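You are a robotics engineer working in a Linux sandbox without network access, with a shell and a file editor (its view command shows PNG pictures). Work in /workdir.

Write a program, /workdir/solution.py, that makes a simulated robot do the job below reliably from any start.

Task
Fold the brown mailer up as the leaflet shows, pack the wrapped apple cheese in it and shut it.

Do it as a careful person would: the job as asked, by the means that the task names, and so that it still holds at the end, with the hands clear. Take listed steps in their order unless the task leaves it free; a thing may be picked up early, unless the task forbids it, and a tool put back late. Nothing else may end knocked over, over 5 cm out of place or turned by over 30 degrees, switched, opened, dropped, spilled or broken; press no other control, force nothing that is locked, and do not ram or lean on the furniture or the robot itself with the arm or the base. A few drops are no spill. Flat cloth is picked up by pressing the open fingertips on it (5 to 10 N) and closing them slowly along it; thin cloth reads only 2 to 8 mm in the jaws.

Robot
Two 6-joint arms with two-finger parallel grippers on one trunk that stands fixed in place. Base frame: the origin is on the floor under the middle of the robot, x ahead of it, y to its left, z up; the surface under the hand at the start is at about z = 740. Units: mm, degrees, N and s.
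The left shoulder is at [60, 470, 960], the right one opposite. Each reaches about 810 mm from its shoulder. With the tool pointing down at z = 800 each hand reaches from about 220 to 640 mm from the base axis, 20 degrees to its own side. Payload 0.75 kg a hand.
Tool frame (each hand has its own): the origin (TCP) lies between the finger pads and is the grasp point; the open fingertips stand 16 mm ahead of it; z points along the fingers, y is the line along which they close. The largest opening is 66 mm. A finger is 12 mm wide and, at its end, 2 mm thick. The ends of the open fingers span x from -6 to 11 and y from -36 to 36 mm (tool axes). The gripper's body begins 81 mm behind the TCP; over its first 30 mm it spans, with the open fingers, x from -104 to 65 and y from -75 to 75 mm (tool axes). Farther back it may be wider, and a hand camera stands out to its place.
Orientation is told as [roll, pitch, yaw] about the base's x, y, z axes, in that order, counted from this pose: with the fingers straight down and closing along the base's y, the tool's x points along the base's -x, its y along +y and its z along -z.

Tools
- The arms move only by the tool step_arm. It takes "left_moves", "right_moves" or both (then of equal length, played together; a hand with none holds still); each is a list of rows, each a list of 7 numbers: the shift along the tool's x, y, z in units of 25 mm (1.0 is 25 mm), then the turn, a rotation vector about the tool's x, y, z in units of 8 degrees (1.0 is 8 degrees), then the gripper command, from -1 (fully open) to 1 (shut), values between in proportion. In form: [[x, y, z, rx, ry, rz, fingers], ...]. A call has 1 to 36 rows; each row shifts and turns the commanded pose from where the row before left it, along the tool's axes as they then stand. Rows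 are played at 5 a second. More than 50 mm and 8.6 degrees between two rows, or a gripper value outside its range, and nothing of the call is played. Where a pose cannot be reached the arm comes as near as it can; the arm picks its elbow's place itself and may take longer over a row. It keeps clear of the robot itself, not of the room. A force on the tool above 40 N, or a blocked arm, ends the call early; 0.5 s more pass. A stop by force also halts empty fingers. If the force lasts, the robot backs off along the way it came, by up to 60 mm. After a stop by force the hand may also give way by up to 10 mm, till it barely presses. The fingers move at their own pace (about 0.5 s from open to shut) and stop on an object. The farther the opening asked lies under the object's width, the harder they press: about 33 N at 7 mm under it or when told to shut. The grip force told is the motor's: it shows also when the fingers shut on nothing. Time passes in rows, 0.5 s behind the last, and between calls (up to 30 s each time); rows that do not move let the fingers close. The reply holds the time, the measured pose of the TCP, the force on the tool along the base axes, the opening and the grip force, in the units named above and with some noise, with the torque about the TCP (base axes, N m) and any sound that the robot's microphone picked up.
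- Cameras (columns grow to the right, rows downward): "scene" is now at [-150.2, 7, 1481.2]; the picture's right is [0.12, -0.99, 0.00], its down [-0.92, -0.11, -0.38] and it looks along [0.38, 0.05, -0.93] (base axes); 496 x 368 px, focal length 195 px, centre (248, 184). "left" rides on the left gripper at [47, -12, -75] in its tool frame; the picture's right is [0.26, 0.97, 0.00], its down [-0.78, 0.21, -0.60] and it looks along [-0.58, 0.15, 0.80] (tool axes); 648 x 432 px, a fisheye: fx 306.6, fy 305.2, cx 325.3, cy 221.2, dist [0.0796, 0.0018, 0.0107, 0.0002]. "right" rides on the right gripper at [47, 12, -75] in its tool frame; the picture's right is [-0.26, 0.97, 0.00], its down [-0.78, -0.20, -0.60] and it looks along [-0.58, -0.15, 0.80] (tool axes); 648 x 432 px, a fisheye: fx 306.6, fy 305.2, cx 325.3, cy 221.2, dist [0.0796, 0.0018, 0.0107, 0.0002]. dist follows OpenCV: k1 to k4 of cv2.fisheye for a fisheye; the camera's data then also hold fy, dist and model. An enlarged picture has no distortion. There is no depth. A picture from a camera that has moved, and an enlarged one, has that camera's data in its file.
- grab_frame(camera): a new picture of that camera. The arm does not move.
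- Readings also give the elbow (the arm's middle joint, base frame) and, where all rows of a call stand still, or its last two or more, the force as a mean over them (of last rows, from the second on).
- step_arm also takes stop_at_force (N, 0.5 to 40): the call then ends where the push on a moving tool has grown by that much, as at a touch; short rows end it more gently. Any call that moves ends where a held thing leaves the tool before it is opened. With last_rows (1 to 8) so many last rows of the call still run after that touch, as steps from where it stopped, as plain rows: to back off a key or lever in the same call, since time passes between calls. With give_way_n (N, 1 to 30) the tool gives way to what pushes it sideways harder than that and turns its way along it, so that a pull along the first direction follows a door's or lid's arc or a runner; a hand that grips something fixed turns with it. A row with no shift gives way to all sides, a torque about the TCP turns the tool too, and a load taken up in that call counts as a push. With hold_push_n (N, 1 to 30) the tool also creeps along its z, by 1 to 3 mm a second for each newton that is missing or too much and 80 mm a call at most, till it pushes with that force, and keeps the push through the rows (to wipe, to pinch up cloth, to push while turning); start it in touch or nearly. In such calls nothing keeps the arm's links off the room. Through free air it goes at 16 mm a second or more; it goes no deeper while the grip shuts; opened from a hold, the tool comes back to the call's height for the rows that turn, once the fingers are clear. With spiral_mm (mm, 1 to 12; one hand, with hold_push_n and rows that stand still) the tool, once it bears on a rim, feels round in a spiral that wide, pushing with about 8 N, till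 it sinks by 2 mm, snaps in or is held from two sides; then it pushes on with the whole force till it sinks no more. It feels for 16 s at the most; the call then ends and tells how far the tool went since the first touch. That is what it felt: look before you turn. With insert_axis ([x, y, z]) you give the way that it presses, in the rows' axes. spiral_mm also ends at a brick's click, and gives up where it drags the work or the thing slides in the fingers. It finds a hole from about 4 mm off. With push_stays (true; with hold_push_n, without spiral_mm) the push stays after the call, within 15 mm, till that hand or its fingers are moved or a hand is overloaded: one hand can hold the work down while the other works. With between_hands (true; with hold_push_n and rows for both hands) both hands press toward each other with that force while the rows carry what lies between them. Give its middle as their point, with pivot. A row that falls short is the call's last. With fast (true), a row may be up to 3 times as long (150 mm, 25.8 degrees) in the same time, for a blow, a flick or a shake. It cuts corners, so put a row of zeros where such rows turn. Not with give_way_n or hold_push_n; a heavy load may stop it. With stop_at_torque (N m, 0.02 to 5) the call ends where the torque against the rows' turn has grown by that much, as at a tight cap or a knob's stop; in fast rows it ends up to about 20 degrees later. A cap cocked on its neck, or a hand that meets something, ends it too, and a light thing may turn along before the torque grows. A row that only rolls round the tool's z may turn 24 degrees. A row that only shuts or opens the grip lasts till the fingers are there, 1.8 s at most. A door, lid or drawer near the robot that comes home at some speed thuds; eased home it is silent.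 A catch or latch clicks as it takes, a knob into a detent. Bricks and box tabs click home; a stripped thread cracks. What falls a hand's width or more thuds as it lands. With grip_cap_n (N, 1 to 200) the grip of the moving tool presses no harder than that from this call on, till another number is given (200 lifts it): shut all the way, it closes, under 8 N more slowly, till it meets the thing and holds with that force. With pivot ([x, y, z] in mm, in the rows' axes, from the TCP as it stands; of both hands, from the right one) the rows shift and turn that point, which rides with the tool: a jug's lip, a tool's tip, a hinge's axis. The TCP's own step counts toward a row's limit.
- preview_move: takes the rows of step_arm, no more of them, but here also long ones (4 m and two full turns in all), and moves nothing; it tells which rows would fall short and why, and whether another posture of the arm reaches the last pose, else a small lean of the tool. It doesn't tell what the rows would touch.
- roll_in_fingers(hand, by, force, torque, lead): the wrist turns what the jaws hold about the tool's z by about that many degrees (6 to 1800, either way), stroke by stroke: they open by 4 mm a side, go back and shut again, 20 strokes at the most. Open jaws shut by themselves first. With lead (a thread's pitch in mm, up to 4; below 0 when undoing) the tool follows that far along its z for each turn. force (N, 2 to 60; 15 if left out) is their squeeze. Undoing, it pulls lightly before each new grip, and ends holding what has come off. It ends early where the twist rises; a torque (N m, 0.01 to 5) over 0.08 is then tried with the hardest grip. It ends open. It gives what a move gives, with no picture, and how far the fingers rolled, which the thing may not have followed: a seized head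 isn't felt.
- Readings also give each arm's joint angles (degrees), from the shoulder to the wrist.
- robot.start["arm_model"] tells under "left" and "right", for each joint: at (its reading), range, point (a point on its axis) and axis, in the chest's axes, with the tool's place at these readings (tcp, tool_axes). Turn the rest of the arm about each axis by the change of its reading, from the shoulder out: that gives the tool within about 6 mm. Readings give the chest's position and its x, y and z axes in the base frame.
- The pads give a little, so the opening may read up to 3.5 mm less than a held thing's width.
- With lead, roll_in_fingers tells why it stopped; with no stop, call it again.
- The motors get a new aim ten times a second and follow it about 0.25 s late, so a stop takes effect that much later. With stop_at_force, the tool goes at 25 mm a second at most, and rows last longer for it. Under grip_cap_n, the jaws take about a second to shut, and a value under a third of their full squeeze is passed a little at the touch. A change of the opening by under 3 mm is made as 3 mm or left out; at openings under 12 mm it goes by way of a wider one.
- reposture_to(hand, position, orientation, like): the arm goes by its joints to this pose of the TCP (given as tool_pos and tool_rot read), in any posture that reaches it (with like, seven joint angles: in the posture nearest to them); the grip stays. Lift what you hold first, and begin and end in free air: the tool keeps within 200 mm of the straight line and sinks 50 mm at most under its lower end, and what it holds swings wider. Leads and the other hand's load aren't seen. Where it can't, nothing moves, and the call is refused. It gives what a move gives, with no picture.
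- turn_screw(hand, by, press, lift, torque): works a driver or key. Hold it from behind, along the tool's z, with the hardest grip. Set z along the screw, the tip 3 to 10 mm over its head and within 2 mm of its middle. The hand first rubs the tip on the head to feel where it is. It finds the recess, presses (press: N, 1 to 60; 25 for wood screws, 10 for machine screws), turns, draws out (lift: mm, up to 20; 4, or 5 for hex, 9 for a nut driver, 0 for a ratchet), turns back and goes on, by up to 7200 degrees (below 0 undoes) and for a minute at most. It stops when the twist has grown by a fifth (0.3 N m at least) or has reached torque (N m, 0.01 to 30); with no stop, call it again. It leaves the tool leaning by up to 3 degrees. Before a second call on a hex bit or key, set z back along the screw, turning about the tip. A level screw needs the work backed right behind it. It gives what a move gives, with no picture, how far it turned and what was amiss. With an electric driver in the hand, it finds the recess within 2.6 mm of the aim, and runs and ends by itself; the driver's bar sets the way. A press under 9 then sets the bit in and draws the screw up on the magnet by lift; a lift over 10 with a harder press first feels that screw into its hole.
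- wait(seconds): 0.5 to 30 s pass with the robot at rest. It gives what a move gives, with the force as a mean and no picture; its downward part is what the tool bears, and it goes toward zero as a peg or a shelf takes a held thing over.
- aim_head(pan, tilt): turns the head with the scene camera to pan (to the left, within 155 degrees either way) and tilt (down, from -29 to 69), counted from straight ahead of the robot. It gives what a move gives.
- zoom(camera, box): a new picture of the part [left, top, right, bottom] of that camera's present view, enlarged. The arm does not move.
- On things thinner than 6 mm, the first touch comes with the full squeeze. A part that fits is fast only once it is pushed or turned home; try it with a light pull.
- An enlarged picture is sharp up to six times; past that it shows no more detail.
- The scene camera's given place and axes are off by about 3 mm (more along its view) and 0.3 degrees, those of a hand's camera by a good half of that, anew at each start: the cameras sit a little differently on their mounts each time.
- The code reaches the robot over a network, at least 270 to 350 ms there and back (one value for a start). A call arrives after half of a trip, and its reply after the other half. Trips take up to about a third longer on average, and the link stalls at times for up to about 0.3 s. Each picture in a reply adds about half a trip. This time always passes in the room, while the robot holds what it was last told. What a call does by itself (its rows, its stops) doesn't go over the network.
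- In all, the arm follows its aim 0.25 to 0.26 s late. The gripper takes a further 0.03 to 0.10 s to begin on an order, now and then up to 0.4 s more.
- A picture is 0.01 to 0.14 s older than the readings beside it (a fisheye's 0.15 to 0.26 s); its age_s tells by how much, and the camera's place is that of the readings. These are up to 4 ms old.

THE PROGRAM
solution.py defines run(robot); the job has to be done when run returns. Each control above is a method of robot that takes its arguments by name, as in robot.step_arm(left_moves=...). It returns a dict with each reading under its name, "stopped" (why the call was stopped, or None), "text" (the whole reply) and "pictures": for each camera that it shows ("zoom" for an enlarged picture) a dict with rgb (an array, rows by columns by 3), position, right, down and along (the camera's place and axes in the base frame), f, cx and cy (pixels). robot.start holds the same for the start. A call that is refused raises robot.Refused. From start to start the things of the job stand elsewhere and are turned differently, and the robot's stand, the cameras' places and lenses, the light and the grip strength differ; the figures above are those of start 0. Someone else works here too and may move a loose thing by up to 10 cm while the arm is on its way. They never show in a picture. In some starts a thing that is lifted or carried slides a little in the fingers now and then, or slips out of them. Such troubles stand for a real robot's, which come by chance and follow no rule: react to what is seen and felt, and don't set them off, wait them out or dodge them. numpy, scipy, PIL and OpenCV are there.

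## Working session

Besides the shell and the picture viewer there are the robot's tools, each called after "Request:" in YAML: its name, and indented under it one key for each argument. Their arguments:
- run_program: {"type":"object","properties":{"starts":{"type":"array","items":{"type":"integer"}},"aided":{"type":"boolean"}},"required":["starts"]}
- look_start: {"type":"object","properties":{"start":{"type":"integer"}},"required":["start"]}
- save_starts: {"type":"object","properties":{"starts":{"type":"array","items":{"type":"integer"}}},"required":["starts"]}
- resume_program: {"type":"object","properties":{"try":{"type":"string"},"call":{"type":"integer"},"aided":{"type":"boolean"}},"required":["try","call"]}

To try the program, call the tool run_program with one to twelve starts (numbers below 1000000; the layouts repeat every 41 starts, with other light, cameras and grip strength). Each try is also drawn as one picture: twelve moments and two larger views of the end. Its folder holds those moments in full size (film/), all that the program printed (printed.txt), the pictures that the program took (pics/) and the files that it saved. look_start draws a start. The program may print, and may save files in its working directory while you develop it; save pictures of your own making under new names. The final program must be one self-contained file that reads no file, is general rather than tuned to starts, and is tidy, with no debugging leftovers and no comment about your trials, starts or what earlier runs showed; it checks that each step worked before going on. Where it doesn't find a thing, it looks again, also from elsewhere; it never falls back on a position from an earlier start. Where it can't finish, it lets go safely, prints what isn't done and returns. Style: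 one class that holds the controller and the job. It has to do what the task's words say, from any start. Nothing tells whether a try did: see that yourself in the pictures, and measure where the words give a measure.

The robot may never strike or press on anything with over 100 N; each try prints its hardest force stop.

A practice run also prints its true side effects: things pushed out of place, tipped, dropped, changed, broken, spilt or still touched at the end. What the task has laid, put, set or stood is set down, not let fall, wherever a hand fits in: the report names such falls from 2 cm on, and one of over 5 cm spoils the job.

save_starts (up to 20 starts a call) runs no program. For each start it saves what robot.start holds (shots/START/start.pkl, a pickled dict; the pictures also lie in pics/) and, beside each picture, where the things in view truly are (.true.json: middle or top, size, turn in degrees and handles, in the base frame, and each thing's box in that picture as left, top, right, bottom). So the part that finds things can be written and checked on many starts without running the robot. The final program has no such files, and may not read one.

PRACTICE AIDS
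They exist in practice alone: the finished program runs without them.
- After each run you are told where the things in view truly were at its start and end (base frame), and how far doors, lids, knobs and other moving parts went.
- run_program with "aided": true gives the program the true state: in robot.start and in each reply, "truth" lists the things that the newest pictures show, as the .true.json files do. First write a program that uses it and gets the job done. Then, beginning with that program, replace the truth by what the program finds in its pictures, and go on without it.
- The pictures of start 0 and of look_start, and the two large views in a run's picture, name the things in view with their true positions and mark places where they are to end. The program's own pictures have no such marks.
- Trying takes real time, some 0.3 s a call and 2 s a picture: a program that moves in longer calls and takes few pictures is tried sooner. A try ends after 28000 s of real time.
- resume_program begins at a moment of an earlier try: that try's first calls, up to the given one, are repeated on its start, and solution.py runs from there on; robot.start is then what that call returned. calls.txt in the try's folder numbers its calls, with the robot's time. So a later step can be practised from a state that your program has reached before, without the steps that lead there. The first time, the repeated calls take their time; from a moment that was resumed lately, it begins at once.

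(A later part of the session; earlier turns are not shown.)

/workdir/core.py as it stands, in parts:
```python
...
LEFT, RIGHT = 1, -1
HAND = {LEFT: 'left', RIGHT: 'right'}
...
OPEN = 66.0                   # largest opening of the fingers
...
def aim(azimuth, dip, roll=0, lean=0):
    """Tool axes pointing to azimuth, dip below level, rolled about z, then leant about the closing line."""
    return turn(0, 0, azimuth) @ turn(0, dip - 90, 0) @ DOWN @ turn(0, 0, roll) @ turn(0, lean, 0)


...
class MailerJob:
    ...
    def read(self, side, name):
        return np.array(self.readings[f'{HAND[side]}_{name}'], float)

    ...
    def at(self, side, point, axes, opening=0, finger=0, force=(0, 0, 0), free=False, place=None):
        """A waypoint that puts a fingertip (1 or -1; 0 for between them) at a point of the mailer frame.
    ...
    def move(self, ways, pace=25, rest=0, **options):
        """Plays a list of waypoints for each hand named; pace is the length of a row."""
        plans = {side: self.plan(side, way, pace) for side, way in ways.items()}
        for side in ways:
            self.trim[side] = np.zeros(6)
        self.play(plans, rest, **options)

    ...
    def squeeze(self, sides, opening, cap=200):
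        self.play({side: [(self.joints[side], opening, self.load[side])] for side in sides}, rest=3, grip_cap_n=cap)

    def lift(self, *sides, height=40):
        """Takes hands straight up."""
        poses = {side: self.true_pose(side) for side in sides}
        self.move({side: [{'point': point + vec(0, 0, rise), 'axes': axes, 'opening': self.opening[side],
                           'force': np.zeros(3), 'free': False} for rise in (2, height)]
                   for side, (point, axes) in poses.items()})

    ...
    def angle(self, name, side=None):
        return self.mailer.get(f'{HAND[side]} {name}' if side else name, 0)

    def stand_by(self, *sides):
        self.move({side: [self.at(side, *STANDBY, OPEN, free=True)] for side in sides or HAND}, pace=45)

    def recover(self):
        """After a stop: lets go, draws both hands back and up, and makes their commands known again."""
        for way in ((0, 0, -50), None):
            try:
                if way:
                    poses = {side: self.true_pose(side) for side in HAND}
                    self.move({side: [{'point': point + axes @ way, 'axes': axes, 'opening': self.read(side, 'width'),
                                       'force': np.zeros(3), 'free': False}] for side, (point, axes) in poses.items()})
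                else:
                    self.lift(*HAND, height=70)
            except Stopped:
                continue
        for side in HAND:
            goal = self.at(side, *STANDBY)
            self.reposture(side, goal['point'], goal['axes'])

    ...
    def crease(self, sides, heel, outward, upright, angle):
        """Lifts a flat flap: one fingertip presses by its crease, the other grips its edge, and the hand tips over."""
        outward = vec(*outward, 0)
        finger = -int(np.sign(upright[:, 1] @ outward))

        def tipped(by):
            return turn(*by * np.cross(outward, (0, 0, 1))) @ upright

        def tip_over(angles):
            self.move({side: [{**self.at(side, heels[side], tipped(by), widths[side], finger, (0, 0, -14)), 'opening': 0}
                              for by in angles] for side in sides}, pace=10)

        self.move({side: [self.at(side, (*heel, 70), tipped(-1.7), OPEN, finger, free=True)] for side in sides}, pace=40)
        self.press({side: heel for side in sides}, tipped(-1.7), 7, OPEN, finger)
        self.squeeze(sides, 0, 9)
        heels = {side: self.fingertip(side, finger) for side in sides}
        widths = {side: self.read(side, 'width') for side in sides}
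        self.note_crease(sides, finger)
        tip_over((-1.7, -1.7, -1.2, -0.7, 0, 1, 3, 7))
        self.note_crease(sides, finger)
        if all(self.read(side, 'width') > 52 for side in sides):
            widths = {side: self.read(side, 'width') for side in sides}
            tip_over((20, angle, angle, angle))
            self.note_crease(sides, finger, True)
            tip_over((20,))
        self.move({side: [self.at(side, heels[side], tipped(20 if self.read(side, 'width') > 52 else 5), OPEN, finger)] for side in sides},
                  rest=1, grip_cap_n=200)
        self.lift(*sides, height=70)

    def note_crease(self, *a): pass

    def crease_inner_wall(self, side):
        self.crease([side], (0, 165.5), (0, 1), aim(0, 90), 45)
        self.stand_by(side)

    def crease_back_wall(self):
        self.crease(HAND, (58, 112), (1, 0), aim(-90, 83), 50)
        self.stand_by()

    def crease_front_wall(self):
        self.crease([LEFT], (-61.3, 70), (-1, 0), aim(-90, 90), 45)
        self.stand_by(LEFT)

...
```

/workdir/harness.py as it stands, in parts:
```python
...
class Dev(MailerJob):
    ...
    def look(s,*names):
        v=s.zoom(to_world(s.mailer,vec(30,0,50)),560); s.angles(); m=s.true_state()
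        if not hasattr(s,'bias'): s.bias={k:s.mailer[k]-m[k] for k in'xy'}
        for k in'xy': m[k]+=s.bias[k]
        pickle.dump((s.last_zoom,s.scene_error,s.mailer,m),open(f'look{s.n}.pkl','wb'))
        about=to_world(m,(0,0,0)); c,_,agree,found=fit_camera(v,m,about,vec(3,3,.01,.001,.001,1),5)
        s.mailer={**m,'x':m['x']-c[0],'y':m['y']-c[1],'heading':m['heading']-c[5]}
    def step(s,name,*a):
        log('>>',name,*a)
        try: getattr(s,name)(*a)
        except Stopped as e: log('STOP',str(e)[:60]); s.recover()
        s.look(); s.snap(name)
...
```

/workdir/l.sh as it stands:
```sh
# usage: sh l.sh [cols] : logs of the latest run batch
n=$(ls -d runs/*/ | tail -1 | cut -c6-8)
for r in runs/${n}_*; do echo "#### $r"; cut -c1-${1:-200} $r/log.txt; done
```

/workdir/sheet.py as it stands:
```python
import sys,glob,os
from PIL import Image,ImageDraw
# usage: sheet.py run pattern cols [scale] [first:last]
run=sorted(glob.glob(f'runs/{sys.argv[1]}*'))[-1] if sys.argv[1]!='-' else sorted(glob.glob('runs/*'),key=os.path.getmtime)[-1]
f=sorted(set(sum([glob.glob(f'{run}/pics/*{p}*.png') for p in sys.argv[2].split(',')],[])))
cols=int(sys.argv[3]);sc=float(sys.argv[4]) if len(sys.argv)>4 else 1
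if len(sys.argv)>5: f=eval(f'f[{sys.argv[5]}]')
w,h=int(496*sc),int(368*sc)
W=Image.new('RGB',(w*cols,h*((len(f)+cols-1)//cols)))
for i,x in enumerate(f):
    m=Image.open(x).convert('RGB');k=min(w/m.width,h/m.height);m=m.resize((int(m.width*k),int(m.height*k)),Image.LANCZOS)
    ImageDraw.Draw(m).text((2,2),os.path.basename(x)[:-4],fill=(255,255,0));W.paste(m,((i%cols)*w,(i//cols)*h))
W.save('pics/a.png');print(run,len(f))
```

```bash
cd /workdir && sh l.sh 150; python3 sheet.py - zoom 4 0.8
```

```text
#### runs/028_start39
resumed at call 85 107.8 107.8
   ang 87 {} [332.0, 5.0, 742.0] 0.0 0
>> crease_inner_wall 1
95 l tip [  0.6 162.4   3.3] err [ 0.1 -0.6 -0. ] F [-1.2  3.7 12.9] w 64.4 [  0.3 226.8   1.7] 8.2
96 l tip [  0.8 162.3   3.3] err [ 0.2  0.  -0.1] F [-3.8  5.2 19.3] w 64.4 [  0.5 226.3  10.9] 7.8
97 l tip [  0.4 161.9   4.2] err [-0.2 -1.5  0.1] F [-1.3  1.9 17.6] w 62.0 [  0.4 205.5  48.2] 8.0
   ang 98 {Ltop: 5, Linner: 45} [333.0, 4.0, 742.0] 0.0 0
   ang 103 {Linner: 15} [334.0, -5.0, 742.0] 0.0 0
== crease_inner_wall: call 104 t 141.3 330.8 -8.0 0.1
>> crease_inner_wall -1
112 r tip [  3.9 196.4   2.3] err [ 1.6 -2.3 -1.6] F [-0.9 -3.8 10.1] w 0.0 [  3.9 196.4   2.3] 17.1
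113 r tip [  4.4 196.8   2. ] err [ 0.6 -0.5 -0.3] F [-2.4 -3.9 17.3] w 0.0 [  4.4 196.8   2. ] 17.3
   ang 117 {Linner: 15} [340.0, 29.0, 742.0] -1.0 0
== crease_inner_wall: call 118 t 165.2 336.3 25.3 -0.8
>> crease_back_wall
126 l tip [ 61.  114.1   2.6] err [-0.5  1.6 -0.8] F [1.4 0.6 4.6] w 55.4 [116.4 114.1   1. ] 8.2
126 r tip [ 58.2 116.2   2.9] err [-1.5 -1.6 -0. ] F [3.9 1.9 1. ] w 55.4 [113.6 115.8   1.3] 8.6
   ! 127 stopped in row 9 (left hand): the held thing left the tool; the commanded pose is now the measured one
STOP stopped in row 9 (left hand): the held thing left the tool; 
   ang 132 {back: 2, Linner: 19, lid: 3} [399.0, -65.0, 745.0] -52.0 3
== crease_back_wall: call 133 t 192.8 396.0 -67.2 -51.5
runs/028_start39 5
```

```bash
cd /workdir && python3 - <<'E'
s=open('core.py').read()
s=s.replace('''tipped(-1.7), 7, OPEN, finger)
        self.squeeze(sides, 0, 9)''','''tipped(-1.7), 17, OPEN, finger)
        self.note_crease(sides, finger)
        self.squeeze(sides, 0, 10)''').replace("(0, 0, -14)), 'opening': 0}","(0, 0, -17)), 'opening': 0}").replace('-1.7','-1.9')
s=s.replace('''        self.move({side: [self.at(side, heels[side], tipped(20 if self.read(side, 'width') > 52 else 5), OPEN, finger)] for side in sides},
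                  rest=1, grip_cap_n=200)
        self.lift(*sides, height=70)''','''        self.squeeze(sides, OPEN)
        self.lift(*sides, height=70)''')
s=s.replace("self.crease([side], (0, 165.5)","self.crease([side], (0, 169)").replace("self.crease(HAND, (58, 112)","self.crease(HAND, (60, 114)").replace("(-61.3, 70)","(-64, 70)")
s=s.replace('''        for way in ((0, 0, -50), None):''','''        self.squeeze(HAND, OPEN)
        for way in ((0, 0, -50), None):''')
open('core.py','w').write(s)
E
cat > solution.py <<'E'
import sys; sys.path.insert(0,'/workdir')
from harness import *
@guard
def run(robot):
    d=Dev(robot,'023_start39')
    d.stand_by(); d.look()
    d.step('crease_inner_wall',RIGHT); d.step('crease_inner_wall',LEFT)
    d.step('crease_back_wall')
    if d.angle('back')<5: d.step('crease',[LEFT],(60,114),(1,0),aim(-90,90),50)
    if d.angle('back')<5: return
    d.step('raise_back_wall'); d.step('draw_forward'); d.step('crease_front_wall')
    if d.angle('front')<10: return
    d.step('overbend_front_wall'); d.step('overbend_back_wall')
E
sed -i "s/log('>>',name,\*a)/log('>>',name,*a[:1])/" harness.py
```

```text
(no output)
```

Request:
resume_program:
  try: "023_start39"
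  call: 85
  aided: true

```text
start 39: the program ran to its end; ended at 411 s after 154 calls; force stops 0; side effects: none; picture: runs/029_start39/film.png
truly, at the start (base frame, mm): brown mailer middle [320.0, 117.0, 741.0], turned -89.0 degrees; wrapped apple cheese middle [266.0, -230.0, 756.0], turned -92.0 degrees; brown mailer inside top [324.0, 117.0, 743.0], turned -89.0 degrees; brown mailer left outer wall middle [316.0, 247.0, 741.0], turned to 0.0 degrees (shut 90.0, open 0.0); brown mailer right inner wall middle [325.0, -82.0, 741.0], turned to 0.0 degrees (shut 90.0, open 0.0); brown mailer back wall middle [413.0, 120.0, 741.0], turned to -0.0 degrees (shut 90.0, open 0.0); brown mailer right wall top middle [324.0, -47.0, 741.0], turned to 0.0 degrees (shut 90.0, open 0.0); brown mailer front wall middle [227.0, 115.0, 741.0], turned to 0.0 degrees (shut 90.0, open 0.0); brown mailer right front ear middle [231.0, -7.0, 741.0], turned to -0.0 degrees (shut 90.0, open 0.0); brown mailer right outer wall middle [323.0, -13.0, 741.0], turned to 0.0 degrees (shut 90.0, open 0.0); brown mailer left back ear middle [408.0, 242.0, 741.0], turned to 0.0 degrees (shut 90.0, open 0.0); brown mailer left wall top middle [315.0, 282.0, 741.0], turned to 0.0 degrees (shut 90.0, open 0.0); brown mailer left front ear middle [225.0, 237.0, 741.0], turned to -0.0 degrees (shut 90.0, open 0.0); brown mailer left inner wall middle [314.0, 316.0, 741.0], turned to 0.0 degrees (shut 90.0, open 0.0); brown mailer right back ear middle [414.0, -3.0, 741.0], turned to 0.0 degrees (shut 90.0, open 0.0); brown mailer lid middle [504.0, 122.0, 741.0], turned to 0.0 degrees (shut 90.0, open 0.0)
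truly, at the end (base frame, mm): brown mailer middle [386.0, 8.0, 742.0], turned -89.0 degrees; wrapped apple cheese middle [590.0, -333.0, 756.0], turned -90.0 degrees; brown mailer inside top [390.0, 8.0, 743.0], turned -89.0 degrees; brown mailer left inner wall middle [384.0, 205.0, 752.0], turned to 18.3 degrees (shut 90.0, open 0.0); brown mailer right inner wall middle [389.0, -190.0, 751.0], turned to 17.7 degrees (shut 90.0, open 0.0); brown mailer left wall top middle [384.0, 173.0, 742.0], turned to 1.2 degrees (shut 90.0, open 0.0); brown mailer right wall top middle [389.0, -157.0, 742.0], turned to 0.6 degrees (shut 90.0, open 0.0); brown mailer left lid wing middle [486.0, 120.0, 859.0], turned to 0.1 degrees (shut 90.0, open 0.0); brown mailer left back ear middle [455.0, 131.0, 770.0], turned to 1.9 degrees (shut 90.0, open 0.0); brown mailer left outer wall middle [385.0, 138.0, 742.0], turned to 0.0 degrees (shut 90.0, open 0.0); brown mailer left front ear middle [317.0, 129.0, 771.0], turned to 8.6 degrees (shut 90.0, open 0.0); brown mailer right outer wall middle [388.0, -122.0, 742.0], turned to -0.0 degrees (shut 90.0, open 0.0); brown mailer right lid wing middle [489.0, -101.0, 859.0], turned to 0.0 degrees (shut 90.0, open 0.0); brown mailer right front ear middle [317.0, -116.0, 770.0], turned to 0.0 degrees (shut 90.0, open 0.0); brown mailer right back ear middle [460.0, -114.0, 770.0], turned to -1.4 degrees (shut 90.0, open 0.0); brown mailer lid middle [487.0, 9.0, 858.0], turned to 0.0 degrees (shut 90.0, open 0.0)
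truly, parts that move: brown mailer left outer wall turns from 90 (shut) to 0 (open) degrees: 0 at the start, -0.1 to 1.3 on the way, 0 at the end; brown mailer right inner wall turns from 90 (shut) to 0 (open) degrees: 0 at the start, 0 to 46.8 on the way, 17.7 at the end; brown mailer back wall turns from 90 (shut) to 0 (open) degrees: -0 at the start, -0 to 92.3 on the way, 71.3 at the end; brown mailer right wall top turns from 90 (shut) to 0 (open) degrees: 0 at the start, -0.8 to 0.6 on the way, 0.6 at the end; brown mailer front wall turns from 90 (shut) to 0 (open) degrees: 0 at the start, 0 to 128 on the way, 70.7 at the end; brown mailer right front ear turns from 90 (shut) to 0 (open) degrees: -0 at the start, -0 to -0 on the way, 0 at the end; brown mailer right outer wall turns from 90 (shut) to 0 (open) degrees: 0 at the start, -0.1 to 0.4 on the way, -0 at the end; brown mailer left back ear turns from 90 (shut) to 0 (open) degrees: 0 at the start, -1.3 to 8 on the way, 1.9 at the end
```

```bash
cd /workdir && sh l.sh 150; python3 sheet.py - zoom 4 0.8
```

```text
#### runs/029_start39
resumed at call 85 107.8 107.8
   ang 87 {} [332.0, 5.0, 742.0] 0.0 0
>> crease_inner_wall -1
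91 r tip [ -1.9 170.3   1.9] err [ 0.8 -0.3 -0.1] F [ 3.7  1.7 16. ] w 65.7 [ -1.8 235.9  -0.7] 0.1
92 r tip [ -3.  171.8   1.9] err [-0.3  2.  -0.1] F [ 2.7  0.7 11.9] w 58.1 [ -3.1 229.8  -0.7] 8.6
93 r tip [ -2.9 171.4   2.3] err [0.  0.4 0.2] F [-6.4 -6.9 23.1] w 57.8 [ -3.1 228.8   9. ] 11.3
94 r tip [ -1.7 169.6   3.7] err [1.2 1.8 1.7] F [-4.9 -7.8 25.6] w 57.8 [ -2.  210.9  44.1] 10.4
   ang 95 {Rinner: 47} [332.0, 3.0, 742.0] 0.0 0
   ang 100 {Rinner: 18} [333.0, 4.0, 742.0] -1.0 0
== crease_inner_wall: call 101 t 139.2 329.2 0.2 -0.8
>> crease_inner_wall 1
108 l tip [  1.9 167.1   3.3] err [ 0.1 -0.7 -0.1] F [-3.6  3.9 19.8] w 65.7 [  2.2 232.7   1.2] 0.0
109 l tip [  2.1 167.1   3. ] err [ 0.3 -4.1 -0.5] F [-2.3  1.2 18.6] w 58.7 [  2.3 225.8   0.8] 8.3
110 l tip [  2.5 167.3   3.2] err [0.4 0.1 0.3] F [-4.8  5.8 22.7] w 58.7 [  2.5 225.6  10.6] 11.1
111 l tip [  2.4 165.7   4.3] err [ 0.4 -1.4  1.1] F [-3.   5.8 22.6] w 58.1 [  2.6 207.1  45.1] 10.2
   ang 112 {Rinner: 18, Linner: 46} [334.0, 2.0, 742.0] -1.0 0
   ang 117 {Rinner: 18, Linner: 18} [334.0, 2.0, 742.0] -1.0 0
== crease_inner_wall: call 118 t 171.2 330.4 -1.0 -0.7
>> crease_back_wall
125 l tip [ 61.4 112.1   3.6] err [ 0.1  0.1 -0.4] F [-2.1  3.1 21.6] w 65.7 [127.1 112.    1.1] 0.1
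125 r tip [ 57.6 116.    3.2] err [-0.3  0.3 -0.1] F [ 4.4  3.4 12.2] w 65.7 [123.3 115.6   1. ] 0.1
126 l tip [ 62.2 111.8   3.7] err [-1.4 -0.4 -0.4] F [-2.9  3.5 21.2] w 61.1 [123.2 111.6   1. ] 9.0
126 r tip [ 59.  115.8   4.2] err [-0.5  0.1  1. ] F [ 5.2  4.4 12.4] w 62.7 [121.6 115.8   2.3] 8.1
127 l tip [ 64.1 111.8   3.9] err [-11.4  -0.1  -1.8] F [-2.6  0.2 18. ] w 33.7 [ 97.6 111.6   7.4] 2.9
127 r tip [ 60.6 115.7   3.5] err [-10.4   0.5  -2.5] F [-5.2 -2.  14.6] w 37.6 [ 98.  115.5   7.5] 1.6
   ang 131 {Rinner: 18, Linner: 18} [332.0, 2.0, 742.0] 0.0 0
== crease_back_wall: call 132 t 201.4 328.5 -1.0 -0.5
>> crease [1]
139 l tip [ 60.1 117.6   3.1] err [-0.   0.3  0.5] F [ 7.1 -8.5  9.7] w 65.3 [125.4 117.7   1.4] 0.1
140 l tip [ 59.2 117.9   3.3] err [-2.5  0.6  0.5] F [ 2.7 -3.7 13.3] w 62.0 [121.2 118.    1.3] 8.3
141 l tip [ 59.4 118.2   3.3] err [ 0.   0.7 -0.1] F [ 6.1 -6.1 11.9] w 61.7 [120.6 119.   10.7] 10.8
142 l tip [ 62.9 122.3   4.7] err [-12.6   4.1 -18.3] F [-0.4 -2.6  5.9] w 9.6 [ 69.3 122.1  11.9] 0.1
   ang 143 {Rinner: 18, back: 5, Lback ear: 2, Linner: 18} [338.0, 10.0, 745.0] 0.0 3
   ang 147 {Rinner: 18, back: 6, Lback ear: 2, Linner: 18} [347.0, 8.0, 742.0] 1.0 0
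== crease: call 148 t 233.6 343.3 4.4 1.1
>> raise_back_wall
158 l tip [67.7 83.6 82.5] err [ 7.1  6.5 -1.7] F [ 9.5 -1.8 -9.3] w 66.0
158 r tip [-19.3  18.6   7.8] err [ 1.5 -0.1  0.4] F [-3.4 -6.6 23.7] w 48.8
   ang 159 {Rinner: 18, back: 92, Lback ear: 2, Linner: 18, Llid wing: 2} [349.0, 9.0, 741.0] 0.0 0
160 l tip [125.5  76.8  54.6] err [ 1.1  0.8 -1.4] F [-6.2  1.6  3.6] w 66.0
160 r tip [-19.3  18.6   7.8] err [ 1.5 -0.1  0.4] F [-4.  -3.8 23.3] w 48.8
   ang 161 {Rinner: 18, back: 47, Lback ear: 2, Linner: 18} [349.0, 9.0, 741.0] 0.0 0
   ang 166 {Rinner: 18, back: 44, Lback ear: 2, Linner: 18} [349.0, 9.0, 741.0] 0.0 0
== raise_back_wall: call 167 t 275.1 345.6 5.5 0.1
>> draw_forward
   ang 180 {Rinner: 18, back: 41, Lback ear: 2, Linner: 18} [387.0, 6.0, 742.0] 0.0 0
== draw_forward: call 181 t 294.0 382.9 2.2 0.2
>> crease_front_wall
188 l tip [-63.2  68.2   3.5] err [-0.1 -0.3 -0.4] F [-5.2  5.4 22.3] w 65.3 [-128.5   68.2    0.9] 0.1
189 l tip [-62.9  68.1   3.5] err [ 3.3 -0.4 -0.4] F [-1.4  4.5 20.7] w 59.1 [-121.9   68.1    0.9] 8.4
190 l tip [-62.7  68.7   3.6] err [0.1 0.4 0. ] F [-5.9  5.8 21.4] w 59.1 [-121.4   68.7   10.6] 11.2
191 l tip [-60.9  69.2   4.9] err [1.9 1.  1.2] F [-6.5  7.3 23.5] w 58.7 [-102.6   69.3   46.1] 10.2
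   ang 192 {Rinner: 18, back: 41, front: 47, Lback ear: 2, Linner: 18} [387.0, 5.0, 742.0] 0.0 0
   ang 197 {Rinner: 18, back: 41, front: 18, Lback ear: 2, Linner: 18} [387.0, 6.0, 742.0] 0.0 0
== crease_front_wall: call 198 t 328.9 382.5 2.1 0.1
>> overbend_front_wall
211 l tip [-37.1  64.9  32.2] err [-7.2 -5.2 -0.4] F [-8.2  3.1  5.7] w 65.7
211 r tip [39.9 -6.8  8.6] err [ 3.4 -0.4  0.1] F [-4.  -5.  23.5] w 20.5
   ang 212 {Rinner: 18, back: 41, front: 128, Lback ear: 2, Linner: 18} [390.0, 6.0, 741.0] -1.0 0
213 l tip [-85.5  71.7  41.5] err [-1.3  1.6 -2. ] F [ 1.8 -1.   3.5] w 66.0
213 r tip [39.5 -6.8  8.6] err [ 3.  -0.4  0.1] F [-4.  -5.6 24.3] w 20.5
   ang 214 {Rinner: 18, back: 41, front: 71, Lback ear: 2, Lfront ear: 9, Linner: 18} [390.0, 6.0, 741.0] -1.0 0
   ang 219 {Rinner: 18, back: 41, front: 71, Lback ear: 2, Lfront ear: 9, Linner: 18} [390.0, 6.0, 742.0] -1.0 0
== overbend_front_wall: call 220 t 370.3 385.9 2.4 -0.8
>> overbend_back_wall
230 l tip [ 8.9 79.8 63.2] err [9.6 3.1 6.6] F [ 6.1 -1.4 -2.4] w 66.0
230 r tip [-17.3 150.1   8.4] err [ 0.5  1.3 -0.1] F [-4.5 -3.  24. ] w 56.4
   ang 231 {Rinner: 18, back: 42, front: 71, Lfront ear: 9, Linner: 18, Rback ear: -2, lid: -3, Llid wing: -5} [387.0, 8.0, 742.0] 1.0 0
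232 l tip [79.6 75.9 81.5] err [-0.7 -0.2 -0.9] F [-5.7  2.3  3.9] w 66.0
232 r tip [-17.3 150.1   8.4] err [ 0.5  1.3 -0.1] F [-5.4 -3.7 24.4] w 56.4
   ang 233 {Rinner: 18, back: 78, front: 71, Lback ear: 2, Lfront ear: 9, Linner: 18} [387.0, 8.0, 742.0] 1.0 0
   ang 238 {Rinner: 18, back: 71, front: 71, Lback ear: 2, Lfront ear: 9, Linner: 18} [386.0, 8.0, 742.0] 1.0 0
== overbend_back_wall: call 239 t 410.5 382.3 4.4 0.7
runs/029_start39 20
```

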